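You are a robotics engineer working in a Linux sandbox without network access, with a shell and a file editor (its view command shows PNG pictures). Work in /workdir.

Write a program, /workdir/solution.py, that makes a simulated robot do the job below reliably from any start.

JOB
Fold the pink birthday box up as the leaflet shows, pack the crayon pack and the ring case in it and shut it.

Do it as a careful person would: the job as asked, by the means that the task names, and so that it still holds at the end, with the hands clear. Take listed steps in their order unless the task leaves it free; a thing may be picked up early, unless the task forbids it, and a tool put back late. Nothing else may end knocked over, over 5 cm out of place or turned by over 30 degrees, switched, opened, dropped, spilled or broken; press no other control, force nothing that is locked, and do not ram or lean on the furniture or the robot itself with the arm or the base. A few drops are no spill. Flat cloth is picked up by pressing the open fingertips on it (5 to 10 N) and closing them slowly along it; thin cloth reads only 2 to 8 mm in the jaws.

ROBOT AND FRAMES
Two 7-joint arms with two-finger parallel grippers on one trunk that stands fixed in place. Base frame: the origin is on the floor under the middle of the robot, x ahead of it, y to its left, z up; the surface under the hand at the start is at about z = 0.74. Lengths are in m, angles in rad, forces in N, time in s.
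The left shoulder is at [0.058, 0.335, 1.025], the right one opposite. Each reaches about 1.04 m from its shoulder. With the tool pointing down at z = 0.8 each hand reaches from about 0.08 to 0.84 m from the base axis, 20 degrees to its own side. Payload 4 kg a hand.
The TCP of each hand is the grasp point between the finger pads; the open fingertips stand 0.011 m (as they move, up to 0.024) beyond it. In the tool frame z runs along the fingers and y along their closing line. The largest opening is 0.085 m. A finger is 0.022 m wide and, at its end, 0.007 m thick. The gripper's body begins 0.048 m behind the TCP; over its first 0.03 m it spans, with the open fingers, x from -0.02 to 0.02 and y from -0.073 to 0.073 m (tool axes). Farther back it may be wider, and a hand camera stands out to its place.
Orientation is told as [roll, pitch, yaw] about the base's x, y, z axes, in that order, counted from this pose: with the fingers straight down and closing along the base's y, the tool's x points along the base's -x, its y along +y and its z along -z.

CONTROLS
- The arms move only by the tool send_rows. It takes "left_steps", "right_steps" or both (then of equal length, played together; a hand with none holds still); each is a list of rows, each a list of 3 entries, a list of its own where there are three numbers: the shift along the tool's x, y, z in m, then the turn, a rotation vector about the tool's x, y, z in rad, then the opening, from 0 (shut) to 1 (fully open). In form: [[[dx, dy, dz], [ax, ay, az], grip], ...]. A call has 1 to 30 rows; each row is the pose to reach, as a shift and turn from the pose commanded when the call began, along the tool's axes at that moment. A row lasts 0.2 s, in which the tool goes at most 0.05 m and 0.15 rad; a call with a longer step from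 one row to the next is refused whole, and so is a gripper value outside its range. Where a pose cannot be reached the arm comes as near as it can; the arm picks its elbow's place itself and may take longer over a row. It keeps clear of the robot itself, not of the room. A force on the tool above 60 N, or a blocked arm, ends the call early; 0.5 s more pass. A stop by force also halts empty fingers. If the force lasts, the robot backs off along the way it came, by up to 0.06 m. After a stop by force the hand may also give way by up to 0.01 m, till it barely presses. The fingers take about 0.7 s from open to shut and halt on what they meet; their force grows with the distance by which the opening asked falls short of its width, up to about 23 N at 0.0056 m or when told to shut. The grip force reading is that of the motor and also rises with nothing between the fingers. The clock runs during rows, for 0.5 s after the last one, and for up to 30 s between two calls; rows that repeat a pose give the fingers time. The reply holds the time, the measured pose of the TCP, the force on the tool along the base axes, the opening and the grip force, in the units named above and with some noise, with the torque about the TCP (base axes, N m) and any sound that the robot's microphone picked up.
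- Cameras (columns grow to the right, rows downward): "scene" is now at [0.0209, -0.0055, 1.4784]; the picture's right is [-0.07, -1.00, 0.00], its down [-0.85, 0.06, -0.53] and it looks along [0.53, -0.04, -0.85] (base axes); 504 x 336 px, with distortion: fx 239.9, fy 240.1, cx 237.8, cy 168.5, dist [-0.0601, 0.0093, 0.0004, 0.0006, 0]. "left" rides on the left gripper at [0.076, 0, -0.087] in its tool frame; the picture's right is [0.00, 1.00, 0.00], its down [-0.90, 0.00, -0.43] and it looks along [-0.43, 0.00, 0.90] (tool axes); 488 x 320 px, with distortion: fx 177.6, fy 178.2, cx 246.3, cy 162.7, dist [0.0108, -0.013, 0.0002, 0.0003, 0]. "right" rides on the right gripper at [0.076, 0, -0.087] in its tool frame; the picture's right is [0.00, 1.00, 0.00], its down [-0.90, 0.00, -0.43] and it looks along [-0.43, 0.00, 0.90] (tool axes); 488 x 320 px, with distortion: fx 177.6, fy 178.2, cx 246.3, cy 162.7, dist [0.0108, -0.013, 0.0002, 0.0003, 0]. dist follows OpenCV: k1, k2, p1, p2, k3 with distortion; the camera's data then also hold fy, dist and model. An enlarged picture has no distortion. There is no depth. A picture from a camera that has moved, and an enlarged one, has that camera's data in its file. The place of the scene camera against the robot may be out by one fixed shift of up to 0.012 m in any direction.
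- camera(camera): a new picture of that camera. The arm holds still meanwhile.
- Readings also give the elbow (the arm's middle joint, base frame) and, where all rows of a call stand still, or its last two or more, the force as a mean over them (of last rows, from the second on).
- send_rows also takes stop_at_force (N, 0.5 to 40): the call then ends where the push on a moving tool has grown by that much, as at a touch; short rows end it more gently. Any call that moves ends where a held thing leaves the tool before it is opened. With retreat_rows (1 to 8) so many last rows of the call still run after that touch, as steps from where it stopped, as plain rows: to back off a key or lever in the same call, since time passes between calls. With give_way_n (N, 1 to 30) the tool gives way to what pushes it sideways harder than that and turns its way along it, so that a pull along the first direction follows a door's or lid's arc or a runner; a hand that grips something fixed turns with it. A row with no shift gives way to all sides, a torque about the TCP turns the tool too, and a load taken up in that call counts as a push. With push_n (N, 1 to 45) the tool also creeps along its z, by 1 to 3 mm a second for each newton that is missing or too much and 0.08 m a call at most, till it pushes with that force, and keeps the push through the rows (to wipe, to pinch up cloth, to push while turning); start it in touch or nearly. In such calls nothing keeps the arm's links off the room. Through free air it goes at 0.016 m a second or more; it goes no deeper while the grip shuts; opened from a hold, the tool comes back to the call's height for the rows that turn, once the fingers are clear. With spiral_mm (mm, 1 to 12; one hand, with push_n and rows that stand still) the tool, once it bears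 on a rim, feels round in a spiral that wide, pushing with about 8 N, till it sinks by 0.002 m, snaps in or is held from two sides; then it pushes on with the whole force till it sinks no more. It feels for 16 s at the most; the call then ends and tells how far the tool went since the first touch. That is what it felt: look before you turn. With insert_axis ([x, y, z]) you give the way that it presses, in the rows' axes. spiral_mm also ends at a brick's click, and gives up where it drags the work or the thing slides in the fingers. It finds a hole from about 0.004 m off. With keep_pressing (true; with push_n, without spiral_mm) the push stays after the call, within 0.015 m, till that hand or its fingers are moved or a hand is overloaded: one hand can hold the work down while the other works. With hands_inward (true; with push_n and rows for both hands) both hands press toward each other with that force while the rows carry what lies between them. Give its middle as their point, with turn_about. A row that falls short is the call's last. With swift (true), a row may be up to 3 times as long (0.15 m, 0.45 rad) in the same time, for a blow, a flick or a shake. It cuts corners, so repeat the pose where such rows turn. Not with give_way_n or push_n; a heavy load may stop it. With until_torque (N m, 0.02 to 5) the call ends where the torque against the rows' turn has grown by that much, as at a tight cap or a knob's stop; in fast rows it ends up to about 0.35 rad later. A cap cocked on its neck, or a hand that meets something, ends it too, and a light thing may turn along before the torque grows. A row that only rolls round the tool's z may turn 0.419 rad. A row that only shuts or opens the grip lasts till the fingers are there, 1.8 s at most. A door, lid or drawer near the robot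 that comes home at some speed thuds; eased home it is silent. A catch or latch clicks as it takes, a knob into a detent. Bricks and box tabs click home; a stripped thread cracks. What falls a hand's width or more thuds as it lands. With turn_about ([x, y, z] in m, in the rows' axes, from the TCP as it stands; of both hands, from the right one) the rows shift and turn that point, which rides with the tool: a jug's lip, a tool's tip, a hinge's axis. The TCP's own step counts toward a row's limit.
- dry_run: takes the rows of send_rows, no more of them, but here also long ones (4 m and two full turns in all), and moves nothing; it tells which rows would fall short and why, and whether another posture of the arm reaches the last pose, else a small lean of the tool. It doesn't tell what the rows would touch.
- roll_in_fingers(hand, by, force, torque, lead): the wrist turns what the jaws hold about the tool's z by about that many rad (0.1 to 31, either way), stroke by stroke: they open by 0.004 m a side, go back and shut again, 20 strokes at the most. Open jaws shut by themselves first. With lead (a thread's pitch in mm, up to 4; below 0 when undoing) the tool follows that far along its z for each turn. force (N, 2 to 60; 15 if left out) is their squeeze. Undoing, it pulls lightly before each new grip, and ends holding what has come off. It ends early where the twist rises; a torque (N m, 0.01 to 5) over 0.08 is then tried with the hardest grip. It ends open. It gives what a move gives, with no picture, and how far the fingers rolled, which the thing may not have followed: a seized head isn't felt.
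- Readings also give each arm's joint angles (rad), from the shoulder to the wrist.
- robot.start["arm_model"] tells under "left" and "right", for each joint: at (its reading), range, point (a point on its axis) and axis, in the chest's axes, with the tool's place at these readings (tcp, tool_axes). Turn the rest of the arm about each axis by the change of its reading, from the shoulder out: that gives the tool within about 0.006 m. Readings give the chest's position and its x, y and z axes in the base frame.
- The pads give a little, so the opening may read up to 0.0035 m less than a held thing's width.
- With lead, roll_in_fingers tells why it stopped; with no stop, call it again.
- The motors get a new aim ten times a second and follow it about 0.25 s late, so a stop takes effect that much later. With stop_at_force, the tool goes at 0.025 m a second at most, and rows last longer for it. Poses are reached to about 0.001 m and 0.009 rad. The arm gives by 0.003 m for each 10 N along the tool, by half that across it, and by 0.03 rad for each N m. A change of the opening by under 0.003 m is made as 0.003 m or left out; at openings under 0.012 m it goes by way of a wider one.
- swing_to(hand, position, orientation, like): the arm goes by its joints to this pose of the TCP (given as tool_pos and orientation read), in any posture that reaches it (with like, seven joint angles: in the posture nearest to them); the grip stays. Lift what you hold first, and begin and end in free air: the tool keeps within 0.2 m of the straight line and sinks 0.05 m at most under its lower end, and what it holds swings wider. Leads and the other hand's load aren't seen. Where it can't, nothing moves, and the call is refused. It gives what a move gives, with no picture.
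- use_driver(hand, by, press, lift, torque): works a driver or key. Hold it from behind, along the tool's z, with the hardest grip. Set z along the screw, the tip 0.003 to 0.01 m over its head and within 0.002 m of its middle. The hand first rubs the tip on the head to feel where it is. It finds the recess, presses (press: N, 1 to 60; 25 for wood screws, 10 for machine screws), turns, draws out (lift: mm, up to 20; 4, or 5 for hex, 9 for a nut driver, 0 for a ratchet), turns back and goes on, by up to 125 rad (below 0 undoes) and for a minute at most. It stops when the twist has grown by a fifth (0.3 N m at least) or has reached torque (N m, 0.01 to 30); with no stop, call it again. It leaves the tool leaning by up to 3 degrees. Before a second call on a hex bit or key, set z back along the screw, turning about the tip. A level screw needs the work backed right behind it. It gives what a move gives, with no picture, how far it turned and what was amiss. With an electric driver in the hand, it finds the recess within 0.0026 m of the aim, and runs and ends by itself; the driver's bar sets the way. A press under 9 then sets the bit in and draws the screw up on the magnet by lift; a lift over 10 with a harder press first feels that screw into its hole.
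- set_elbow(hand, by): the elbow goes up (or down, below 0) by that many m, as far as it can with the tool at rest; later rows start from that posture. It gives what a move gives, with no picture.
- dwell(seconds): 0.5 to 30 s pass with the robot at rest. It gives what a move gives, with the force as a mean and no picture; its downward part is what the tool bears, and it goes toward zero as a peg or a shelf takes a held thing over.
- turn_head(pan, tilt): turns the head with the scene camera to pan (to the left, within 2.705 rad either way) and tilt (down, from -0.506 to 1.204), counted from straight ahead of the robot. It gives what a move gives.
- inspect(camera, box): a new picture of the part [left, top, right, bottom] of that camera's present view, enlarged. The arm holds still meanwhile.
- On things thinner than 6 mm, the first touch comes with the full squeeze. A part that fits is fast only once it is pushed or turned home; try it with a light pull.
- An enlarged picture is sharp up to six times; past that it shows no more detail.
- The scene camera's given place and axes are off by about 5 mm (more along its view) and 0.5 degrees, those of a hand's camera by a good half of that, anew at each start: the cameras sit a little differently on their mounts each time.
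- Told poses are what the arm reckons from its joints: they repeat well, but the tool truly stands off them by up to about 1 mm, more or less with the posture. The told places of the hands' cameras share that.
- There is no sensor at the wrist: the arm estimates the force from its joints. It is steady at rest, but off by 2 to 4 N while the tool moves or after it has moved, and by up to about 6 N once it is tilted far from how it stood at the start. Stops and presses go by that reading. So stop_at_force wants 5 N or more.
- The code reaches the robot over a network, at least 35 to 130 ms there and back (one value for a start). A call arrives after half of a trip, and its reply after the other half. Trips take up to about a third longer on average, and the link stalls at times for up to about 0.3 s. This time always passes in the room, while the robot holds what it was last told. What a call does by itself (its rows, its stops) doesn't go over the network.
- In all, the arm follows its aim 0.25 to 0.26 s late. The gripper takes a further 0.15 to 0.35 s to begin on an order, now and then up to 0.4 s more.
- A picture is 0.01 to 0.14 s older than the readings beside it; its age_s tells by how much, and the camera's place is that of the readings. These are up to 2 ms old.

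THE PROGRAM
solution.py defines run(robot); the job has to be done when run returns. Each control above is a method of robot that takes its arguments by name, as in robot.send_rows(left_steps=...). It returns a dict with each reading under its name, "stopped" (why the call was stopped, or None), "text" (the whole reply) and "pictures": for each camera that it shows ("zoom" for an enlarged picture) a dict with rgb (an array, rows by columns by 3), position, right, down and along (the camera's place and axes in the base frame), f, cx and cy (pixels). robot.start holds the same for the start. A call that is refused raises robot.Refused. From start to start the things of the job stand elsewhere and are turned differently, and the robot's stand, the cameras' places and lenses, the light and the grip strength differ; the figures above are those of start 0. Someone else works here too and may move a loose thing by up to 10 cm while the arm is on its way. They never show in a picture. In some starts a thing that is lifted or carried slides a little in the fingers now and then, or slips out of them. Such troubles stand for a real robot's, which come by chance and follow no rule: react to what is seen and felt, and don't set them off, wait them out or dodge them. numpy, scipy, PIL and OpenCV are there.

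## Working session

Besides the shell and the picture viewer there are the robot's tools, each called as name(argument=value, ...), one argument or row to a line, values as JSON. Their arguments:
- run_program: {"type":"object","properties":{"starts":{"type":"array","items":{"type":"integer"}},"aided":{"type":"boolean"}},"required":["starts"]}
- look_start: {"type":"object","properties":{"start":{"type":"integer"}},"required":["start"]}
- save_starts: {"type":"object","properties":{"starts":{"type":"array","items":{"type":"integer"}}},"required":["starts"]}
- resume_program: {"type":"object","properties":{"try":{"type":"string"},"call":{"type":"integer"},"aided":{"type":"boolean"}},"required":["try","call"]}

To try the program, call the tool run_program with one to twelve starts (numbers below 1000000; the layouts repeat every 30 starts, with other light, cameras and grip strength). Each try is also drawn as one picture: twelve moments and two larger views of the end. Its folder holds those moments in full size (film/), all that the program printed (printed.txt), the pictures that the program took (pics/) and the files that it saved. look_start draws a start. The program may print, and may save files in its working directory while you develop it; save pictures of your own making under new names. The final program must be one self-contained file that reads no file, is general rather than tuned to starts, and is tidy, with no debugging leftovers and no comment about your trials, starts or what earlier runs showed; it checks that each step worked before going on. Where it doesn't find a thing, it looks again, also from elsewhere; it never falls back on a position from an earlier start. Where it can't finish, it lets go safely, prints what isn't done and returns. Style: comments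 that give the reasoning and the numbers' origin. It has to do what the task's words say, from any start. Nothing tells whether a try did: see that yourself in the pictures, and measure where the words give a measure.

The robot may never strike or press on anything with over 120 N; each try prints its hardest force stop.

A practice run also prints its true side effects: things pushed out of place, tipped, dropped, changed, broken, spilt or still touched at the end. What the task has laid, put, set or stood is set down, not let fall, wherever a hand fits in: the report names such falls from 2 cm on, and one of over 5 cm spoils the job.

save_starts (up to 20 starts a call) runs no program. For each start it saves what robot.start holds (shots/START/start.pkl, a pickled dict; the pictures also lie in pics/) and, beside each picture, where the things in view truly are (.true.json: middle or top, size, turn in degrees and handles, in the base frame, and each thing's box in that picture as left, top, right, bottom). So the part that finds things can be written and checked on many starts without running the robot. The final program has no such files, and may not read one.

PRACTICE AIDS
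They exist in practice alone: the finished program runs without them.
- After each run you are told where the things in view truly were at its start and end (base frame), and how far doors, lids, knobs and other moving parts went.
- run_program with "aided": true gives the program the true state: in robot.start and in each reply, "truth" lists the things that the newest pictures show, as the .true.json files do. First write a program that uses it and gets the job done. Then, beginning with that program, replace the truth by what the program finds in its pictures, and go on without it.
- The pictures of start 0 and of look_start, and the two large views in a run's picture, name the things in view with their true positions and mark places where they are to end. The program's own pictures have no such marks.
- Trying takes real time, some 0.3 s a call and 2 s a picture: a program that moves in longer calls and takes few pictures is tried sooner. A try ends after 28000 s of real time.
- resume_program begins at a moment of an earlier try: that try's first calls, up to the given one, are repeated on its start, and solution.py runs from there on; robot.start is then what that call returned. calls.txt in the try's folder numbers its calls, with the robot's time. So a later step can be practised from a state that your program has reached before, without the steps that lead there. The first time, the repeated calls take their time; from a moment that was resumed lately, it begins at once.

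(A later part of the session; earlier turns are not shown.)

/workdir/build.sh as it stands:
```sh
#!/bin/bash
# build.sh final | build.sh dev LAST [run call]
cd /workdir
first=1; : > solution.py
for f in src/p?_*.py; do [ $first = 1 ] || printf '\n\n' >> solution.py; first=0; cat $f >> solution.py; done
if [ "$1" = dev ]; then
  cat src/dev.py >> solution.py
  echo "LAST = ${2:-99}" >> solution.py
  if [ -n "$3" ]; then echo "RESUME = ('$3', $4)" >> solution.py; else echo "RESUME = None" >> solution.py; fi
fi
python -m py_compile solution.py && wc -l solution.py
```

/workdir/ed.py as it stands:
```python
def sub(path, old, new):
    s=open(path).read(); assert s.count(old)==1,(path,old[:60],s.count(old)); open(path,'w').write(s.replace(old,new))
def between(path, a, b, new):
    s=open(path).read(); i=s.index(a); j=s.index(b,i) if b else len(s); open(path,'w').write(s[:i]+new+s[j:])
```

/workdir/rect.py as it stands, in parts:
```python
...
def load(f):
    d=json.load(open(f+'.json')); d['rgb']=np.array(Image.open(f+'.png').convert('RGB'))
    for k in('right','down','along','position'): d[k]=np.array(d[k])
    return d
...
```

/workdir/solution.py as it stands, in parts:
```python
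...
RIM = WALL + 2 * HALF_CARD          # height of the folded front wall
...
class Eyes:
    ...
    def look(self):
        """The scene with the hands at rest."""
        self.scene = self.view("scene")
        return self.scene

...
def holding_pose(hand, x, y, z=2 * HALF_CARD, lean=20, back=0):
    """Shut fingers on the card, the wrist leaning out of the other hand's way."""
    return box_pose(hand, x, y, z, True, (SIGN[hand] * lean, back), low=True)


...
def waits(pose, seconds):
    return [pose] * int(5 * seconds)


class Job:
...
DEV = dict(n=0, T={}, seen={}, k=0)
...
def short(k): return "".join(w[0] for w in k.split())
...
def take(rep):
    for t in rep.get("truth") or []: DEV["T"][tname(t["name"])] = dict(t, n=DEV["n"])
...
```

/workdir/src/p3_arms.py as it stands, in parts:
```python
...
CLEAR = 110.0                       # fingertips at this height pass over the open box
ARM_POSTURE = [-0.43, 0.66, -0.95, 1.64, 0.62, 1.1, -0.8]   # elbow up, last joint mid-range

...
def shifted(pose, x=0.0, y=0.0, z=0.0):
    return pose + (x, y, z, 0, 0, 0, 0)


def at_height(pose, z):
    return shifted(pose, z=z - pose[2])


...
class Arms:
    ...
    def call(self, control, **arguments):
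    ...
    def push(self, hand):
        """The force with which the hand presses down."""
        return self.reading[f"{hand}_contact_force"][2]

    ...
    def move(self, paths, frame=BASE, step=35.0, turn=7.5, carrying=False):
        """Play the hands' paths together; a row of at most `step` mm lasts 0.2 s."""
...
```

run_program(
  starts=[2,14,10,3],
  aided=true,
)

```text
start 2: the program ran to its end; ended at 663 s after 369 calls; force stops 0; side effects: none; picture: runs/051_start2/film.png
truly, at the start (base frame, m): pink birthday box middle [0.524, -0.005, 0.741], turned -149.0 degrees; crayon pack middle [0.375, -0.144, 0.748], turned -175.0 degrees; pink birthday box inside top [0.525, -0.006, 0.743], turned -149.0 degrees; ring case middle [0.745, 0.146, 0.753], turned -127.0 degrees; pink birthday box left front ear middle [0.569, 0.13, 0.741], turned to -0.0 degrees (shut 90.0, open 0.0); pink birthday box inner wall middle [0.448, 0.124, 0.741], turned to -0.0 degrees (shut 90.0, open 0.0); pink birthday box wall top middle [0.462, 0.099, 0.741], turned to -0.0 degrees (shut 90.0, open 0.0); pink birthday box front wall middle [0.477, 0.075, 0.741], turned to -0.0 degrees (shut 90.0, open 0.0); pink birthday box right lid wing middle [0.535, -0.21, 0.741], turned to 0.0 degrees (shut 90.0, open 0.0); pink birthday box right back ear middle [0.479, -0.138, 0.741], turned to 0.0 degrees (shut 90.0, open 0.0); pink birthday box left side middle [0.616, 0.05, 0.741], turned to -0.0 degrees (shut 90.0, open 0.0); pink birthday box lid middle [0.616, -0.159, 0.741], turned to -0.0 degrees (shut 90.0, open 0.0); pink birthday box back wall middle [0.572, -0.084, 0.741], turned to -0.0 degrees (shut 90.0, open 0.0); pink birthday box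 lid flap middle [0.658, -0.229, 0.741], turned to 0.0 degrees (shut 90.0, open 0.0); pink birthday box right side middle [0.432, -0.06, 0.741], turned to -0.0 degrees (shut 90.0, open 0.0); pink birthday box right front ear middle [0.385, 0.02, 0.741], turned to -0.0 degrees (shut 90.0, open 0.0)
truly, at the end (base frame, m): pink birthday box middle [0.432, -0.014, 0.741], turned -119.0 degrees; crayon pack middle [0.424, -0.038, 0.751], turned 151.0 degrees; pink birthday box inside top [0.433, -0.014, 0.743], turned -119.0 degrees; ring case middle [0.454, 0.016, 0.756], turned -28.0 degrees; pink birthday box right side middle [0.393, -0.085, 0.767], turned to 89.4 degrees (shut 90.0, open 0.0); pink birthday box right lid wing middle [0.397, -0.082, 0.772], turned to 90.3 degrees (shut 90.0, open 0.0); pink birthday box right back ear middle [0.462, -0.091, 0.767], turned to 89.6 degrees (shut 90.0, open 0.0); pink birthday box left side middle [0.471, 0.058, 0.767], turned to 89.4 degrees (shut 90.0, open 0.0); pink birthday box left lid wing middle [0.469, 0.05, 0.772], turned to 98.7 degrees (shut 90.0, open 0.0); pink birthday box back wall middle [0.49, -0.045, 0.767], turned to 89.6 degrees (shut 90.0, open 0.0); pink birthday box wall top middle [0.376, 0.017, 0.793], turned to 78.2 degrees (shut 90.0, open 0.0); pink birthday box lid middle [0.436, -0.016, 0.791], turned to 91.7 degrees (shut 90.0, open 0.0); pink birthday box front wall middle [0.373, 0.018, 0.767], turned to 89.6 degrees (shut 90.0, open 0.0); pink birthday box inner wall middle [0.379, 0.015, 0.769], turned to 100.8 degrees (shut 90.0, open 0.0); pink birthday box lid flap middle [0.382, 0.013, 0.769], turned to 88.4 degrees (shut 90.0, open 0.0); pink birthday box left back ear middle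 [0.513, 0.003, 0.767], turned to 89.6 degrees (shut 90.0, open 0.0)
truly, parts that move: pink birthday box left front ear turns from 90 (shut) to 0 (open) degrees: -0 at the start, -31.3 to 149.6 on the way, 89.6 at the end; pink birthday box inner wall turns from 90 (shut) to 0 (open) degrees: -0 at the start, -7.3 to 121.2 on the way, 100.8 at the end; pink birthday box wall top turns from 90 (shut) to 0 (open) degrees: -0 at the start, -0 to 79.6 on the way, 78.2 at the end; pink birthday box front wall turns from 90 (shut) to 0 (open) degrees: -0 at the start, -3.8 to 90.7 on the way, 89.6 at the end; pink birthday box right lid wing turns from 90 (shut) to 0 (open) degrees: 0 at the start, 0 to 172 on the way, 90.3 at the end; pink birthday box right back ear turns from 90 (shut) to 0 (open) degrees: 0 at the start, -43.1 to 146.4 on the way, 89.6 at the end; pink birthday box left side turns from 90 (shut) to 0 (open) degrees: -0 at the start, -0 to 147.8 on the way, 89.4 at the end; pink birthday box lid turns from 90 (shut) to 0 (open) degrees: -0 at the start, -0.1 to 91.7 on the way, 91.7 at the end
cal [ 0.6 -0.2 -0.2]
0 things k0.80 | 28 right side rbe=-18 rs=83 rfe=-18 k0.55 | 84 left side lfe=-13 ls=83 lbe=-13  | 103 left ears in lfe=87 ls=74 lbe=85  | 123 right ears in rbe=85 rs=74 rfe=86  | 143 sides upright ls=84 rs=84  |   ? fit 225 share 0.73  err [-0.2 -3.5  1.1] {'wt': -59, 'iw': -56}
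157 front wall lfe=90 iw=101 wt=78 fw=90 ls=89 rs=89 rfe=90  | 249 left wing lw=99  | 268 right wing rw=99  | 287 lid's flap f=60 k0.57 | 305 crayon pack  | 322 ring case  | 339 lid rw=90 rbe=90 l=92 bw=90 f=88 lbe=90  | t=663 369

start 14: the program ran to its end; ended at 642 s after 348 calls; force stops 0; side effects: none; picture: runs/051_start14/film.png
truly, at the start (base frame, m): pink birthday box middle [0.54, -0.032, 0.742], turned -97.0 degrees; crayon pack middle [0.529, -0.276, 0.748], turned 137.0 degrees; pink birthday box inside top [0.542, -0.032, 0.743], turned -97.0 degrees; ring case middle [0.647, 0.158, 0.753], turned 134.0 degrees; pink birthday box right side middle [0.528, -0.139, 0.742], turned to -0.0 degrees (shut 90.0, open 0.0); pink birthday box right front ear middle [0.436, -0.128, 0.742], turned to -0.0 degrees (shut 90.0, open 0.0); pink birthday box right back ear middle [0.619, -0.149, 0.742], turned to -0.0 degrees (shut 90.0, open 0.0); pink birthday box left front ear middle [0.46, 0.085, 0.742], turned to -0.0 degrees (shut 90.0, open 0.0); pink birthday box right lid wing middle [0.71, -0.148, 0.742], turned to -0.0 degrees (shut 90.0, open 0.0); pink birthday box left side middle [0.552, 0.074, 0.742], turned to -0.0 degrees (shut 90.0, open 0.0); pink birthday box front wall middle [0.448, -0.021, 0.742], turned to -0.1 degrees (shut 90.0, open 0.0); pink birthday box back wall middle [0.632, -0.043, 0.742], turned to -0.0 degrees (shut 90.0, open 0.0); pink birthday box wall top middle [0.42, -0.018, 0.742], turned to -0.0 degrees (shut 90.0, open 0.0); pink birthday box inner wall middle [0.391, -0.015, 0.742], turned to 0.0 degrees (shut 90.0, open 0.0); pink birthday box lid middle [0.718, -0.053, 0.742],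 turned to 0.1 degrees (shut 90.0, open 0.0); pink birthday box left back ear middle [0.644, 0.064, 0.742], turned to -0.0 degrees (shut 90.0, open 0.0)
truly, at the end (base frame, m): pink birthday box middle [0.431, 0.015, 0.741], turned -120.0 degrees; crayon pack middle [0.424, -0.008, 0.751], turned 150.0 degrees; pink birthday box inside top [0.433, 0.015, 0.743], turned -120.0 degrees; ring case middle [0.456, 0.045, 0.756], turned -120.0 degrees; pink birthday box left side middle [0.473, 0.086, 0.767], turned to 89.5 degrees (shut 90.0, open 0.0); pink birthday box left lid wing middle [0.472, 0.077, 0.772], turned to 98.9 degrees (shut 90.0, open 0.0); pink birthday box wall top middle [0.377, 0.047, 0.793], turned to 80.9 degrees (shut 90.0, open 0.0); pink birthday box right back ear middle [0.459, -0.063, 0.767], turned to 89.5 degrees (shut 90.0, open 0.0); pink birthday box right side middle [0.39, -0.055, 0.767], turned to 89.5 degrees (shut 90.0, open 0.0); pink birthday box right lid wing middle [0.396, -0.053, 0.772], turned to 90.4 degrees (shut 90.0, open 0.0); pink birthday box front wall middle [0.374, 0.049, 0.767], turned to 89.5 degrees (shut 90.0, open 0.0); pink birthday box inner wall middle [0.38, 0.046, 0.768], turned to 98.2 degrees (shut 90.0, open 0.0); pink birthday box lid flap middle [0.383, 0.043, 0.768], turned to 87.0 degrees (shut 90.0, open 0.0); pink birthday box lid middle [0.437, 0.012, 0.791], turned to 93.0 degrees (shut 90.0, open 0.0); pink birthday box left back ear middle [0.513, 0.029, 0.767], turned to 89.5 degrees (shut 90.0, open 0.0); pink birthday box back wall middle [0.49, -0.019, 0.767], turned to 88.7 degrees (shut 90.0, open 0.0)
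truly, parts that move: pink birthday box right side turns from 90 (shut) to 0 (open) degrees: -0 at the start, -0 to 149.8 on the way, 89.5 at the end; pink birthday box right front ear turns from 90 (shut) to 0 (open) degrees: -0 at the start, -39.9 to 152 on the way, 89.6 at the end; pink birthday box right back ear turns from 90 (shut) to 0 (open) degrees: -0 at the start, -39.9 to 149.5 on the way, 89.5 at the end; pink birthday box left front ear turns from 90 (shut) to 0 (open) degrees: -0 at the start, -36.4 to 149.1 on the way, 89.6 at the end; pink birthday box right lid wing turns from 90 (shut) to 0 (open) degrees: -0 at the start, -0 to 172 on the way, 90.4 at the end; pink birthday box left side turns from 90 (shut) to 0 (open) degrees: -0 at the start, -0 to 149 on the way, 89.5 at the end; pink birthday box front wall turns from 90 (shut) to 0 (open) degrees: -0.1 at the start, -2.9 to 90.5 on the way, 89.5 at the end; pink birthday box back wall turns from 90 (shut) to 0 (open) degrees: -0 at the start, -0.2 to 90.5 on the way, 88.7 at the end
cal [ 0.4 -0.4  0.4]
0 things k0.80 | 28 right side rs=83 rfe=-16 rbe=-16 k0.57 | 71 left side lfe=-15 ls=84 lbe=-14  | 90 left ears in lfe=86 ls=74 lbe=85  | 110 right ears in rs=74 rfe=88 rbe=86  | 130 sides upright rs=84 ls=84  |   ! 189 {'stopped': 'stopped in row 4 (right hand): the held thing left the tool; the commanded pose is now the measured one'}
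144 front wall rs=89 lfe=90 ls=89 fw=90 wt=81 iw=98 lbe=82  | 210 left wing lw=99  | 229 right wing rw=99  | 248 lid's flap f=59 k0.57 | 266 crayon pack  | 283 ring case  | 300 lid rbe=90 rw=90 bw=89 l=93 lbe=90 f=87  | t=641 348

start 10: the program ran to its end; ended at 62 s after 32 calls; force stops 0; side effects: none; picture: runs/051_start10/film.png
truly, at the start (base frame, m): pink birthday box middle [0.58, 0.037, 0.742], turned -167.0 degrees; crayon pack middle [0.59, -0.239, 0.751], turned -58.0 degrees; pink birthday box inside top [0.58, 0.035, 0.743], turned -167.0 degrees; ring case middle [0.82, 0.16, 0.753], turned -39.0 degrees; pink birthday box right lid wing middle [0.527, -0.162, 0.742], turned to 0.0 degrees (shut 90.0, open 0.0); pink birthday box inner wall middle [0.546, 0.183, 0.741], turned to 0.0 degrees (shut 90.0, open 0.0); pink birthday box lid flap middle [0.638, -0.218, 0.741], turned to -0.0 degrees (shut 90.0, open 0.0); pink birthday box wall top middle [0.553, 0.155, 0.741], turned to 0.0 degrees (shut 90.0, open 0.0); pink birthday box right back ear middle [0.496, -0.076, 0.741], turned to 0.0 degrees (shut 90.0, open 0.0); pink birthday box lid middle [0.62, -0.138, 0.741], turned to -0.0 degrees (shut 90.0, open 0.0); pink birthday box front wall middle [0.559, 0.127, 0.741], turned to 0.0 degrees (shut 90.0, open 0.0); pink birthday box right front ear middle [0.455, 0.103, 0.741], turned to 0.0 degrees (shut 90.0, open 0.0); pink birthday box back wall middle [0.6, -0.053, 0.742], turned to 0.0 degrees (shut 90.0, open 0.0); pink birthday box left front ear middle [0.663, 0.151, 0.742], turned to -0.0 degrees (shut 90.0, open 0.0); pink birthday box right side middle [0.475, 0.013, 0.741], turned to 0.0 degrees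 (shut 90.0, open 0.0); pink birthday box left lid wing middle [0.714, -0.119, 0.741], turned to 0.0 degrees (shut 90.0, open 0.0)
truly, at the end (base frame, m): pink birthday box middle [0.58, 0.037, 0.742], turned -167.0 degrees; crayon pack middle [0.59, -0.239, 0.751], turned -58.0 degrees; pink birthday box inside top [0.58, 0.035, 0.743], turned -167.0 degrees; ring case middle [0.82, 0.16, 0.753], turned -39.0 degrees; pink birthday box inner wall middle [0.546, 0.183, 0.741], turned to 0.0 degrees (shut 90.0, open 0.0); pink birthday box right lid wing middle [0.527, -0.162, 0.742], turned to 0.0 degrees (shut 90.0, open 0.0); pink birthday box wall top middle [0.553, 0.155, 0.741], turned to 0.0 degrees (shut 90.0, open 0.0); pink birthday box right front ear middle [0.455, 0.103, 0.741], turned to 0.0 degrees (shut 90.0, open 0.0); pink birthday box lid flap middle [0.638, -0.218, 0.741], turned to -0.0 degrees (shut 90.0, open 0.0); pink birthday box front wall middle [0.559, 0.127, 0.741], turned to 0.0 degrees (shut 90.0, open 0.0); pink birthday box right back ear middle [0.496, -0.076, 0.741], turned to 0.0 degrees (shut 90.0, open 0.0); pink birthday box lid middle [0.62, -0.138, 0.741], turned to -0.0 degrees (shut 90.0, open 0.0); pink birthday box left front ear middle [0.663, 0.151, 0.742], turned to -0.0 degrees (shut 90.0, open 0.0); pink birthday box right side middle [0.475, 0.013, 0.741], turned to 0.0 degrees (shut 90.0, open 0.0); pink birthday box back wall middle [0.6, -0.053, 0.742], turned to 0.0 degrees (shut 90.0, open 0.0); pink birthday box left lid wing middle [0.714, -0.119, 0.741], turned to 0.0 degrees (shut 90.0, open 0.0)
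truly, parts that move: pink birthday box right lid wing turns from 90 (shut) to 0 (open) degrees: 0 at the start, 0 to 0 on the way, 0 at the end; pink birthday box inner wall turns from 90 (shut) to 0 (open) degrees: 0 at the start, 0 to 0 on the way, 0 at the end; pink birthday box lid flap turns from 90 (shut) to 0 (open) degrees: -0 at the start, -0 to -0 on the way, -0 at the end; pink birthday box wall top turns from 90 (shut) to 0 (open) degrees: 0 at the start, 0 to 0 on the way, 0 at the end; pink birthday box right back ear turns from 90 (shut) to 0 (open) degrees: 0 at the start, 0 to 0 on the way, 0 at the end; pink birthday box lid turns from 90 (shut) to 0 (open) degrees: -0 at the start, -0 to -0 on the way, -0 at the end; pink birthday box front wall turns from 90 (shut) to 0 (open) degrees: 0 at the start, 0 to 0 on the way, 0 at the end; pink birthday box right front ear turns from 90 (shut) to 0 (open) degrees: 0 at the start, 0 to 0 on the way, 0 at the end
cal [ 0.4 -0.3 -0.1]
0 things k0.80 | FAILED 28 raising the right side GiveUp('there is no free place for the crayon pack')
t=56 32

start 3: the program ran to its end; ended at 677 s after 379 calls; force stops 0; side effects: none; picture: runs/051_start3/film.png
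truly, at the start (base frame, m): pink birthday box middle [0.486, -0.108, 0.741], turned -126.0 degrees; crayon pack middle [0.583, -0.314, 0.751], turned -54.0 degrees; pink birthday box inside top [0.488, -0.109, 0.743], turned -126.0 degrees; ring case middle [0.697, 0.009, 0.753], turned 78.0 degrees; pink birthday box left front ear middle [0.474, 0.033, 0.741], turned to 0.0 degrees (shut 90.0, open 0.0); pink birthday box right lid wing middle [0.578, -0.292, 0.741], turned to -0.0 degrees (shut 90.0, open 0.0); pink birthday box left side middle [0.549, -0.021, 0.741], turned to -0.0 degrees (shut 90.0, open 0.0); pink birthday box right back ear middle [0.498, -0.248, 0.742], turned to 0.0 degrees (shut 90.0, open 0.0); pink birthday box left back ear middle [0.623, -0.075, 0.741], turned to 0.0 degrees (shut 90.0, open 0.0); pink birthday box front wall middle [0.412, -0.054, 0.741], turned to 0.0 degrees (shut 90.0, open 0.0); pink birthday box wall top middle [0.388, -0.037, 0.741], turned to 0.0 degrees (shut 90.0, open 0.0); pink birthday box lid flap middle [0.699, -0.261, 0.741], turned to 0.0 degrees (shut 90.0, open 0.0); pink birthday box inner wall middle [0.365, -0.02, 0.741], turned to 0.0 degrees (shut 90.0, open 0.0); pink birthday box lid middle [0.632, -0.212, 0.741], turned to 0.0 degrees (shut 90.0, open 0.0); pink birthday box back wall middle [0.561, -0.162, 0.741], turned to -0.0 degrees (shut 90.0, open 0.0); pink birthday box left lid wing middle [0.69, -0.136, 0.741], turned to 0.0 degrees (shut 90.0, open 0.0)
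truly, at the end (base frame, m): pink birthday box middle [0.411, -0.015, 0.741], turned -119.0 degrees; crayon pack middle [0.405, -0.038, 0.751], turned -30.0 degrees; pink birthday box inside top [0.413, -0.016, 0.743], turned -119.0 degrees; ring case middle [0.435, 0.016, 0.756], turned 150.0 degrees; pink birthday box right back ear middle [0.44, -0.093, 0.767], turned to 89.4 degrees (shut 90.0, open 0.0); pink birthday box right lid wing middle [0.377, -0.084, 0.776], turned to 90.9 degrees (shut 90.0, open 0.0); pink birthday box right side middle [0.371, -0.086, 0.767], turned to 89.4 degrees (shut 90.0, open 0.0); screen frame middle [0.7, 0.395, 0.748], turned -10.0 degrees; pink birthday box left side middle [0.451, 0.056, 0.767], turned to 89.4 degrees (shut 90.0, open 0.0); pink birthday box left lid wing middle [0.451, 0.048, 0.776], turned to 98.9 degrees (shut 90.0, open 0.0); pink birthday box back wall middle [0.47, -0.049, 0.767], turned to 87.4 degrees (shut 90.0, open 0.0); pink birthday box lid middle [0.418, -0.019, 0.795], turned to 90.3 degrees (shut 90.0, open 0.0); pink birthday box wall top middle [0.356, 0.016, 0.793], turned to 78.8 degrees (shut 90.0, open 0.0); pink birthday box front wall middle [0.353, 0.018, 0.767], turned to 89.6 degrees (shut 90.0, open 0.0); pink birthday box lid flap middle [0.363, 0.012, 0.776], turned to 89.1 degrees (shut 90.0, open 0.0); pink birthday box inner wall middle [0.359, 0.014, 0.769], turned to 100.2 degrees (shut 90.0, open 0.0)
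truly, parts that move: pink birthday box left front ear turns from 90 (shut) to 0 (open) degrees: 0 at the start, -28.1 to 150.8 on the way, 87.6 at the end; pink birthday box right lid wing turns from 90 (shut) to 0 (open) degrees: -0 at the start, -0 to 172 on the way, 90.9 at the end; pink birthday box left side turns from 90 (shut) to 0 (open) degrees: -0 at the start, -0 to 147 on the way, 89.4 at the end; pink birthday box right back ear turns from 90 (shut) to 0 (open) degrees: 0 at the start, -50.5 to 146.4 on the way, 89.4 at the end; pink birthday box left back ear turns from 90 (shut) to 0 (open) degrees: 0 at the start, -28.1 to 145.7 on the way, 89.4 at the end; pink birthday box front wall turns from 90 (shut) to 0 (open) degrees: 0 at the start, -2.7 to 90.7 on the way, 89.6 at the end; pink birthday box wall top turns from 90 (shut) to 0 (open) degrees: 0 at the start, 0 to 80.4 on the way, 78.8 at the end; pink birthday box lid flap turns from 90 (shut) to 0 (open) degrees: 0 at the start, 0 to 117.4 on the way, 89.1 at the end
cal [ 0.1  1.2 -0.7]
0 things k0.80 | 28 right side rbe=-22 rs=84 rfe=-22 k0.56 | 84 left side lfe=-11 ls=83 lbe=-11  | 103 left ears in lfe=88 ls=72 lbe=85  | 123 right ears in rbe=85 rs=76 rfe=84  | 143 sides upright ls=84 rs=85  |   ! 236 {'stopped': 'stopped in row 4 (right hand): the held thing left the tool; the commanded pose is now the measured one', 'heard': 'c
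157 front wall ls=89 lbe=82 fw=90 wt=79 iw=100 rs=89 rfe=90  | 245 left wing lw=99  |   ? fit 283 share 0.94 rw=99 err [ 3.2  0.9 -0.5] 
264 right wing rw=99  |   ? fit 285 share 0.94 f=-2 err [ 3.3  0.8 -0.5] 
  ? fit 287 share 0.94  err [ 3.4  0.8 -0.5] 
  ? fit 315 share 0.93 f=68 err [ 3.1  0.6 -0.3] 
283 lid's flap f=65 k0.57 |   ? fit 317 share 0.93  err [ 3.1  0.4 -0.3] 
  ? fit 331 share 0.93  err [ 3.1  0.4 -0.3] 
315 crayon pack  |   ? fit 334 share 0.94  err [ 3.1  0.5 -0.3] 
  ? fit 348 share 0.94  err [ 3.1  0.5 -0.3] 
332 ring case  |   ? fit 351 share 0.94 bw=-0 l=0 err [ 3.1  0.5 -0.4] 
  ? fit 353 share 0.94  err [ 3.1  0.5 -0.3] 
  ? fit 379 share 0.89 bw=88 l=85 err [ 3.4  0.6 -1.3] {'l': -5, 'f': -21, 'rw': 9}
349 lid rw=91 rbe=89 lbe=89 f=89 l=90 bw=87  | t=676 379
```

```bash
cd /workdir; for s in 3 14; do sed -n '/== 12/,$p' runs/051_start$s/trace.txt | grep -v "thing\|camera\|inspect" | cut -c1-170 | tail -22; done; sed -n '/== 9/,/== 10/p' runs/051_start3/trace.txt | grep -v "thing\|camera\|inspect" | cut -c1-150; grep -c swing_to runs/051_start*/trace.txt
```

```text
357 615  l [-71. -65.  57.] F[-0. -2. 15.] w0.0 r [ 77. 193.  22.] F[ 1. -0. -1.] w35.5 
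358 617  l [-71. -65.  57.] F[-1. -1. 16.] w0.0 r [ 77. 193.  23.] F[ 1. -2.  0.] w3.2 rw=90 
359 624  l [-71. -64.  58.] F[-1. -2. 16.] w0.0 r [ 78. 106. 123.] F[4. 2. 3.] w3.2 rbe=87 lbe=87 l=5 bw=58 
360 624  l [-71. -64.  58.] F[-1. -2. 15.] w0.0 r [ 78. 106. 123.] F[4. 2. 3.] w3.2 
361 629  l [-71. -64.  58.] F[-1. -2. 15.] w0.0 r [ 77. 132. 129.] F[ 2.  1. -1.] w35.8 rbe=85 l=0 bw=23 
362 632  l [-71. -64.  58.] F[-0. -2. 15.] w0.0 r [  0. 256.  36.] F[ 1. -2.  0.] w0.0 
363 638  l [-70. -64.  58.] F[-0. -2. 15.] w0.0 r [-36. 114. 108.] F[2. 0. 2.] w0.0 rbe=88 l=7 bw=67 
364 642  l [-70. -64.  58.] F[-0. -2. 15.] w0.0 r [-51.  51.  70.] F[0. 5. 3.] w0.0 rbe=90 lbe=90 l=50 bw=90 
365 644  l [-70. -64.  58.] F[-0. -2. 15.] w0.0 r [-51.  60.  61.] F[-1.  0.  4.] w0.0 l=46 
366 645  l [-70. -64.  58.] F[-0. -1. 14.] w0.0 r [-52.  60.  55.] F[ 1. -1. 16.] w0.0 l=61 
367 650  l [ -30. -108.   73.] F[ 1. -1. -1.] w0.0 r [-52.  60.  55.] F[-1.  1. 14.] w0.0 
368 654  l [-30. -68.  59.] F[ 1. -3. -1.] w0.0 r [-52.  60.  55.] F[-1.  1. 14.] w0.0 f=104 
369 658  l [-30. -68.  58.] F[ 2. -4. -2.] w0.0 r [-53.  60.  54.] F[ 2.  3. 21.] w0.0 l=75 
370 660  l [-30. -91. 110.] F[ 2. -1. -1.] w0.0 r [-53.  60.  53.] F[ 1.  2. 20.] w0.0 f=98 l=78 
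371 663  l [-15. -32.  88.] F[ 2. -2.  1.] w0.0 r [-53.  60.  53.] F[ 0.  2. 20.] w0.0 
372 669  l [-15. -32.  55.] F[-0. -2.  1.] w0.0 r [-53.  59.  53.] F[-1.  1. 18.] w0.0 ls=89 f=89 l=91 rs=89 
373 671  l [-15. -32.  79.] F[ 1. -2. -1.] w0.0 r [-53.  59.  53.] F[-1.  1. 18.] w0.0 
374 672  l [-15. -32. 110.] F[ 3. -2. -1.] w0.0 r [-50.  59. 110.] F[-0. -1. -1.] w0.0 b@[ 411.  -15.  741. -119.    0.] cp@[405. -38. 751. -30.   0.] rc@[435.  16. 756. 
375 674  l [-323. -209.  150.] F[ 2. -2. -1.] w0.0 r [317. 166. 150.] F[ 1. -2.  0.] w0.0 
376 675 swing_to left[-0.85, 0.42, -0.96, 2.01, 0.43, 0.92, -0.34]->[-0.86, 0.43, -0.98, 2.01, 0.45, 0.93, -0.36] 
377 676 swing_to right[-0.77, 0.38, -0.84, 2.01, 0.36, 0.91, -0.26]->[-0.87, 0.44, -1.01, 2.01, 0.46, 0.94, -0.38] 
    fit share 0.89 bw=88 l=85 err [ 3.4  0.6 -1.3] {'l': -5, 'f': -21, 'rw': 9}
324 592  l [-15. -32.  79.] F[-1. -1.  1.] w0.0 r [-53.  60.  53.] F[-1.  1. 17.] w0.0 
325 594  l [-15. -33. 110.] F[-2. -2.  0.] w0.0 r [-50.  58. 110.] F[-2.  1. -0.] w0.0 b@[ 431.   15.  741. -120.    0.] cp@[424.  -8. 751. 150.   0.] 
326 596  l [-288. -211.  150.] F[-2. -1. -0.] w0.0 r [351. 164. 150.] F[-4.  1. -1.] w0.0 
327 597 swing_to left[-0.86, 0.43, -0.99, 2.01, 0.45, 0.93, -0.36]->[-0.86, 0.43, -0.99, 2.01, 0.45, 0.93, -0.37] 
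328 598 swing_to right[-0.79, 0.39, -0.87, 2.02, 0.37, 0.9, -0.28]->[-0.87, 0.43, -1.0, 2.02, 0.46, 0.93, -0.36] 
    fit share 0.88 bw=89 l=84 err [ 3.  -0.2 -0.2] {'l': -9, 'f': -26, 'lbe': -5, 'rw': 9}
331 607  l [-15. -32.  89.] F[-1. -1.  2.] w0.0 
332 613  l [-15. -32.  55.] F[ 0. -0.  1.] w0.0 
333 615  l [-15. -32.  78.] F[-2. -1.  0.] w0.0 
334 616  l [-15. -32. 110.] F[-2. -1.  1.] w0.0 r [350. 165. 150.] F[-3.  2. -0.] w0.0 
335 618  l [-290. -209.  150.] F[ 1. -2. -0.] w0.0 r [349. 164. 150.] F[-3.  1. -0.] w0.0 
336 619 swing_to left[-0.88, 0.44, -1.01, 2.01, 0.46, 0.94, -0.38]->[-0.88, 0.44, -1.01, 2.01, 0.47, 0.94, -0.38] 
337 620 swing_to right[-0.87, 0.43, -1.0, 2.02, 0.45, 0.93, -0.36]->[-0.87, 0.43, -1.0, 2.02, 0.45, 0.93, -0.36] 
    fit share 0.81 bw=89 l=83 err [ 3.  -0.1 -0.3] {'l': -9, 'f': -26, 'lbe': -5, 'rw': 9}
340 629  l [-15. -32.  88.] F[-1. -1.  2.] w0.0 
341 635  l [-15. -32.  55.] F[-1. -1.  2.] w0.0 
342 636  l [-15. -32.  79.] F[-0. -1.  0.] w0.0 
343 637  l [-16. -32. 111.] F[-2. -2.  1.] w0.0 r [349. 165. 150.] F[-2.  1.  1.] w0.0 
344 640  l [-290. -209.  150.] F[-2. -0.  1.] w0.0 r [349. 165. 150.] F[-2.  1.  1.] w0.0 
345 640 swing_to left[-0.87, 0.44, -1.0, 2.01, 0.46, 0.93, -0.37]->[-0.87, 0.44, -1.0, 2.01, 0.46, 0.93, -0.38] 
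346 641 swing_to right[-0.87, 0.43, -1.0, 2.02, 0.45, 0.93, -0.36]->[-0.87, 0.43, -1.0, 2.02, 0.45, 0.93, -0.36] 
    fit share 0.90 bw=88 l=86 err [ 2.7  0.  -0.2] {'l': -7, 'f': -26, 'lbe': -5, 'rw': 9}
== 9 raising the lid's flap
    fit share 0.94 f=-2 err [ 3.3  0.8 -0.5] 
    fit share 0.94  err [ 3.4  0.8 -0.5] 
288 515  l [-36. 165.  70.] F[ 1. -1. -1.] w0.0 r [ 25. 247.  57.] F[ 0. -0.  1.] w85.1 
new pink 0
290 516  l [-35. 165.  16.] F[ 1. -2. -1.] w0.0 r [ 25. 248.  14.] F[ 1. -2.  3.] w85.1 
291 518  l [-35. 166.   6.] F[  0. -10.  18.] w0.0 r [ 25. 248.   2.] F[1. 0. 3.] w85.1 
292 521  l [-34. 166.   6.] F[  1. -10.  18.] w0.0 r [ 27. 229.  26.] F[-1.  8.  1.] w85.8 b@[ 414.  -14.  742. -119.    0.] f=35 
293 523  l [-34. 166.   6.] F[  1. -10.  18.] w0.0 r [ 25. 247.  16.] F[-1. -2. -0.] w85.1 f=13 
294 530  l [-34. 166.   6.] F[  1. -10.  18.] w0.0 r [ 25. 217.  47.] F[ 0. -1. -0.] w30.1 f=25 
295 532  l [-34. 166.   6.] F[  1. -10.  18.] w0.0 r [ 25. 234.  40.] F[-0. -2. -0.] w85.1 
296 534  l [-35. 165. 111.] F[ 1. -0. -0.] w0.0 r [ 25. 234. 110.] F[ 1. -2.  0.] w85.1 
297 538  l [-327. -204.  150.] F[ 2. -1. -2.] w0.0 r [316. 161. 164.] F[ 0.  0. -0.] w0.0 
298 538 swing_to left[-0.87, 0.44, -0.99, 2.01, 0.45, 0.93, -0.36]->[-0.87, 0.43, -0.99, 2.01, 0.45, 0.93, -0.36] 
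299 539 swing_to right[-0.87, 0.43, -1.0, 2.01, 0.45, 0.93, -0.36]->[-0.87, 0.43, -1.0, 2.01, 0.45, 0.93, -0.37] 
    fit share 0.93 f=21 err [ 2.7  0.6 -0.3] {'f': -4}
    fit share 0.93  err [ 2.8  0.7 -0.3] {'f': -4}
304 544  l [-35. 166.  70.] F[ 0. -0. -0.] w0.0 r [ 25. 241.  57.] F[ 0. -0. -0.] w85.1 
new pink 0
306 546  l [-35. 165.  16.] F[ 2. -1.  1.] w0.0 r [ 24. 242.  18.] F[1. 1. 1.] w85.1 
307 547  l [-35. 166.   6.] F[ 1. -9. 18.] w0.0 r [ 25. 242.   6.] F[-0.  0.  2.] w85.1 
308 554  l [-35. 166.   6.] F[ 1. -9. 18.] w0.0 r [ 25. 214.  46.] F[1. 2. 3.] w30.7 f=117 
309 556  l [-35. 166.   6.] F[ 1. -8. 18.] w0.0 r [ 25. 231.  44.] F[ 0. -2. -1.] w85.1 f=65 
310 557  l [-35. 165. 110.] F[ 0.  0. -0.] w0.0 r [ 25. 232. 110.] F[ 1.  1. -1.] w85.1 
311 561  l [-322. -208.  150.] F[ 2. -1. -1.] w0.0 r [316. 165. 164.] F[-2.  0.  1.] w0.0 
312 562 swing_to left[-0.87, 0.43, -1.0, 2.02, 0.45, 0.93, -0.36]->[-0.87, 0.43, -1.0, 2.02, 0.45, 0.93, -0.36] 
313 563 swing_to right[-0.86, 0.43, -0.98, 2.01, 0.45, 0.93, -0.36]->[-0.87, 0.44, -1.0, 2.01, 0.46, 0.94, -0.38] 
    fit share 0.93 f=68 err [ 3.1  0.6 -0.3] 
== 10 packing the crayon pack
runs/051_start10/trace.txt:6
runs/051_start14/trace.txt:40
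runs/051_start2/trace.txt:40
runs/051_start3/trace.txt:44
```

View /workdir/runs/051_start3/film.png

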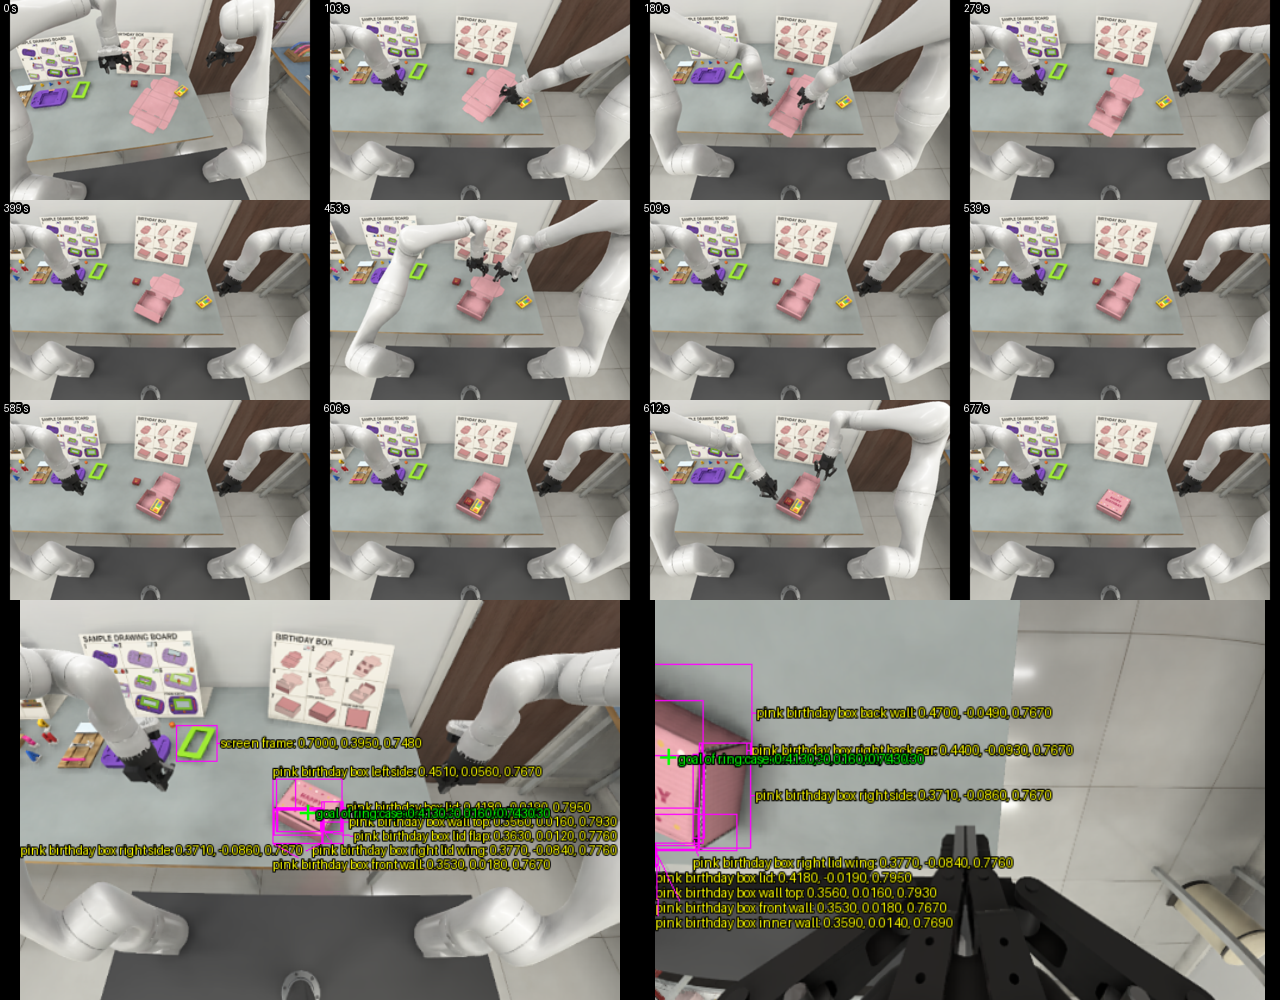

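```bash
cd /workdir; python - <<'E'
from ed import *
sub("src/p3_arms.py","[-0.43, 0.66, -0.95, 1.64, 0.62, 1.1, -0.8]   # elbow up, last joint mid-range","[-0.87, 0.43, -1.0, 2.01, 0.46, 0.93, -0.37]    # at rest: elbow up and out, last joint mid-range")
E
cat > exp3.py <<'E'
def run(robot):
    job = DEV["job"] = Job(robot); take(robot.start)
    saved = pickle.load(open("/workdir/runs/051_start3/state.pkl", "rb"))
    first, job.arms.pose, d, e = saved[349]; job.__dict__.update(d); job.eyes.__dict__.update(e); self=job
    def sh(t):
        job.eyes.look()
        print(t, "Fl%.0f"%(job.arms.push("left")), *("%s=%.1f"%(short(k),DEV["T"][k]["now"]) for k in ("back wall","lid","flap")))
    sh("start"); job.arms.call("dwell",seconds=20); sh("20s")
    top = holding_pose("left", -15, -32, RIM, 15, -15)
    self.move({"left": [at_height(top, CLEAR), shifted(top, z=30)]}, step=15)
    for z,t in ((-4,3),(-9,3),(-9,25),(-14,5)):
        self.move({"left": waits(shifted(top, z=z), 1)}, step=3); job.arms.call("dwell",seconds=t); sh("pressed %d %d"%(z,t))
        self.move({"left": [shifted(top, z=20)]}, step=5); sh(" up"); job.arms.call("dwell",seconds=15); sh(" 15s")
E
./build.sh dev 7; cat exp3.py >> solution.py; ls runs/051_start10 runs/047_start10 | head -30; grep -h "fit share" runs/051_start14/trace.txt | sed 's/.*err \(\[[^]]*\]\).*/\1/' | uniq | tr '\n' ' '
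```

```text
1629 solution.py
runs/047_start10:
cal_022.pkl
calls.txt
film
film.png
fit_026.pkl
fit_028.pkl
fit_039.pkl
fit_051.pkl
fit_053.pkl
fit_062.pkl
fit_072.pkl
fit_074.pkl
fit_076.pkl
fit_089.pkl
fit_091.pkl
fit_093.pkl
fit_107.pkl
fit_109.pkl
fit_111.pkl
fit_125.pkl
fit_127.pkl
fit_129.pkl
fit_137.pkl
fit_139.pkl
fit_141.pkl
fit_153.pkl
fit_155.pkl
fit_167.pkl
fit_169.pkl
[ 0.4 -0.3  0.4] [-0.3 -0.2  0.5] [-0.3 -0.3  0.5] [ 1.5 -0.1 -0.2] [ 0.9 -0.  -0.2] [ 0.8 -0.1 -0.2] [ 1.   0.1 -0.2] [ 1.1  0.  -0.2] [ 1.2  0.1 -0.2] [ 1.7 -0.6 -0.2] [ 1.4 -0.6  0.2] [ 1.4 -0.7  0.2] [ 1.3 -0.7  0.2] [ 1.5 -0.5  0.1] [ 1.7 -0.5  0.1] [ 1.4 -0.9 -0.4] [ 1.5 -1.2 -0.4] [ 1.8 -0.6 -0.5] [ 1.8 -0.7 -0.4] [ 1.9 -0.8 -0.4] [ 1.8 -0.7 -0.4] [ 2.3 -0.5  0.3] [ 2.5 -0.6  0.3] [ 2.9 -0.9 -0.5] [ 3.  -0.8 -0.5] [ 2.9 -0.9 -0.5] [ 2.8 -0.8 -0.5] [ 2.8 -0.9 -0.4] [ 2.8 -0.8 -0.5] [ 3.  -0.2 -0.2] [ 3.  -0.1 -0.3] [ 2.7  0.  -0.2] 
```

resume_program(
  try="051_start3",
  call=379,
  aided=true,
)

```text
start 3: the program crashed; ended at 677 s after 1 calls; force stops 0; side effects: none; picture: runs/052_start3/film.png
truly, at the start (base frame, m): pink birthday box middle [0.486, -0.108, 0.741], turned -126.0 degrees; crayon pack middle [0.583, -0.314, 0.751], turned -54.0 degrees; pink birthday box inside top [0.488, -0.109, 0.743], turned -126.0 degrees; ring case middle [0.697, 0.009, 0.753], turned 78.0 degrees; pink birthday box left front ear middle [0.474, 0.033, 0.741], turned to 0.0 degrees (shut 90.0, open 0.0); pink birthday box right lid wing middle [0.578, -0.292, 0.741], turned to -0.0 degrees (shut 90.0, open 0.0); pink birthday box left side middle [0.549, -0.021, 0.741], turned to -0.0 degrees (shut 90.0, open 0.0); pink birthday box right back ear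 middle [0.498, -0.248, 0.742], turned to 0.0 degrees (shut 90.0, open 0.0); pink birthday box left back ear middle [0.623, -0.075, 0.741], turned to 0.0 degrees (shut 90.0, open 0.0); pink birthday box front wall middle [0.412, -0.054, 0.741], turned to 0.0 degrees (shut 90.0, open 0.0); pink birthday box wall top middle [0.388, -0.037, 0.741], turned to 0.0 degrees (shut 90.0, open 0.0); pink birthday box lid flap middle [0.699, -0.261, 0.741], turned to 0.0 degrees (shut 90.0, open 0.0); pink birthday box inner wall middle [0.365, -0.02, 0.741], turned to 0.0 degrees (shut 90.0, open 0.0); pink birthday box lid middle [0.632, -0.212, 0.741], turned to 0.0 degrees (shut 90.0, open 0.0); pink birthday box back wall middle [0.561, -0.162, 0.741], turned to -0.0 degrees (shut 90.0, open 0.0); pink birthday box left lid wing middle [0.69, -0.136, 0.741], turned to 0.0 degrees (shut 90.0, open 0.0)
truly, at the end (base frame, m): pink birthday box middle [0.411, -0.015, 0.741], turned -119.0 degrees; crayon pack middle [0.405, -0.038, 0.751], turned -30.0 degrees; pink birthday box inside top [0.413, -0.016, 0.743], turned -119.0 degrees; ring case middle [0.435, 0.016, 0.756], turned 150.0 degrees; pink birthday box right back ear middle [0.44, -0.093, 0.767], turned to 89.4 degrees (shut 90.0, open 0.0); pink birthday box right lid wing middle [0.377, -0.084, 0.776], turned to 90.9 degrees (shut 90.0, open 0.0); pink birthday box right side middle [0.371, -0.086, 0.767], turned to 89.4 degrees (shut 90.0, open 0.0); pink birthday box left front ear middle [0.382, 0.062, 0.767], turned to 89.6 degrees (shut 90.0, open 0.0); screen frame middle [0.7, 0.395, 0.748], turned -10.0 degrees; pink birthday box left side middle [0.451, 0.056, 0.767], turned to 89.4 degrees (shut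 90.0, open 0.0); pink birthday box left lid wing middle [0.451, 0.048, 0.776], turned to 98.9 degrees (shut 90.0, open 0.0); pink birthday box back wall middle [0.47, -0.049, 0.767], turned to 87.4 degrees (shut 90.0, open 0.0); pink birthday box lid middle [0.418, -0.019, 0.795], turned to 90.3 degrees (shut 90.0, open 0.0); pink birthday box wall top middle [0.356, 0.016, 0.793], turned to 78.8 degrees (shut 90.0, open 0.0); pink birthday box right front ear middle [0.33, -0.03, 0.767], turned to 89.6 degrees (shut 90.0, open 0.0); pink birthday box front wall middle [0.353, 0.018, 0.767], turned to 89.6 degrees (shut 90.0, open 0.0)
truly, parts that move: pink birthday box left front ear turns from 90 (shut) to 0 (open) degrees: 0 at the start, -28.1 to 150.8 on the way, 89.6 at the end; pink birthday box right lid wing turns from 90 (shut) to 0 (open) degrees: -0 at the start, -0 to 172 on the way, 90.9 at the end; pink birthday box left side turns from 90 (shut) to 0 (open) degrees: -0 at the start, -0 to 147 on the way, 89.4 at the end; pink birthday box right back ear turns from 90 (shut) to 0 (open) degrees: 0 at the start, -50.5 to 146.4 on the way, 89.4 at the end; pink birthday box left back ear turns from 90 (shut) to 0 (open) degrees: 0 at the start, -28.1 to 145.7 on the way, 89.4 at the end; pink birthday box front wall turns from 90 (shut) to 0 (open) degrees: 0 at the start, -2.7 to 90.7 on the way, 89.6 at the end; pink birthday box wall top turns from 90 (shut) to 0 (open) degrees: 0 at the start, 0 to 80.4 on the way, 78.8 at the end; pink birthday box lid flap turns from 90 (shut) to 0 (open) degrees: 0 at the start, 0 to 117.4 on the way, 89.1 at the end
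Traceback (most recent call last):
  File "solution.py", line 1637, in run
    sh("start"); job.arms.call("dwell",seconds=20); sh("20s")
    ~~^^^^^^^^^
  File "solution.py", line 1636, in sh
    print(t, "Fl%.0f"%(job.arms.push("left")), *("%s=%.1f"%(short(k),DEV["T"][k]["now"]) for k in ("back wall","lid","flap")))
    ~~~~~^^^^^^^^^^^^^^^^^^^^^^^^^^^^^^^^^^^^^^^^^^^^^^^^^^^^^^^^^^^^^^^^^^^^^^^^^^^^^^^^^^^^^^^^^^^^^^^^^^^^^^^^^^^^^^^^^^^^^
  File "solution.py", line 1636, in <genexpr>
    print(t, "Fl%.0f"%(job.arms.push("left")), *("%s=%.1f"%(short(k),DEV["T"][k]["now"]) for k in ("back wall","lid","flap")))
                                                                     ~~~~~~~~^^^
KeyError: 'flap'
```

```bash
cd /workdir; sed -i 's/DEV\["T"\]\[k\]\["now"\]) for k in ("back wall","lid","flap")/DEV["T"][k]["now"]) for k in ("back wall","lid")/' exp3.py; ./build.sh dev 7; cat exp3.py >> solution.py; cat t7.py | head -40; ls runs/051_start14/fit* | tail -12 | tr '\n' ' '
```

```text
1629 solution.py
import sys,pickle,glob,time
from solution import *
np.set_printoptions(precision=1,suppress=True,linewidth=200)
def short(k): return "".join(w[0] for w in k.split())
for f in sorted(sum([glob.glob(a) for a in sys.argv[1:]],[])):
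    (v,state,creases),T,n=pickle.load(open(f,'rb'))
    if not creases: continue
    view=View(v['picture'],v['camera'],v['tint']); b=T['box']; tf=vec(b['centre'][0]*1000,b['centre'][1]*1000,b['yaw'])
    for k in CREASES:
        if k not in creases and k in T and abs(state[k]-T[k]['now'])>15: state[k]=T[k]['now']
    if 'front wall' in creases: state.update(dict.fromkeys(creases,0.))
    t=time.time(); r,sh=fit_creases(view,state,creases)
    print(f[5:],'%.2f'%sh,vec(r['x'],r['y'],r['yaw'])-tf,*['%s %.0f/%.0f'%(short(k),r[k],T[k]['now']) for k in CREASES if k in T and (k in creases or abs(r[k]-T[k]['now'])>5)],'%.1fs'%(time.time()-t))
runs/051_start14/fit_250.pkl runs/051_start14/fit_252.pkl runs/051_start14/fit_266.pkl runs/051_start14/fit_268.pkl runs/051_start14/fit_282.pkl runs/051_start14/fit_285.pkl runs/051_start14/fit_299.pkl runs/051_start14/fit_302.pkl runs/051_start14/fit_304.pkl runs/051_start14/fit_330.pkl runs/051_start14/fit_339.pkl runs/051_start14/fit_348.pkl 
```

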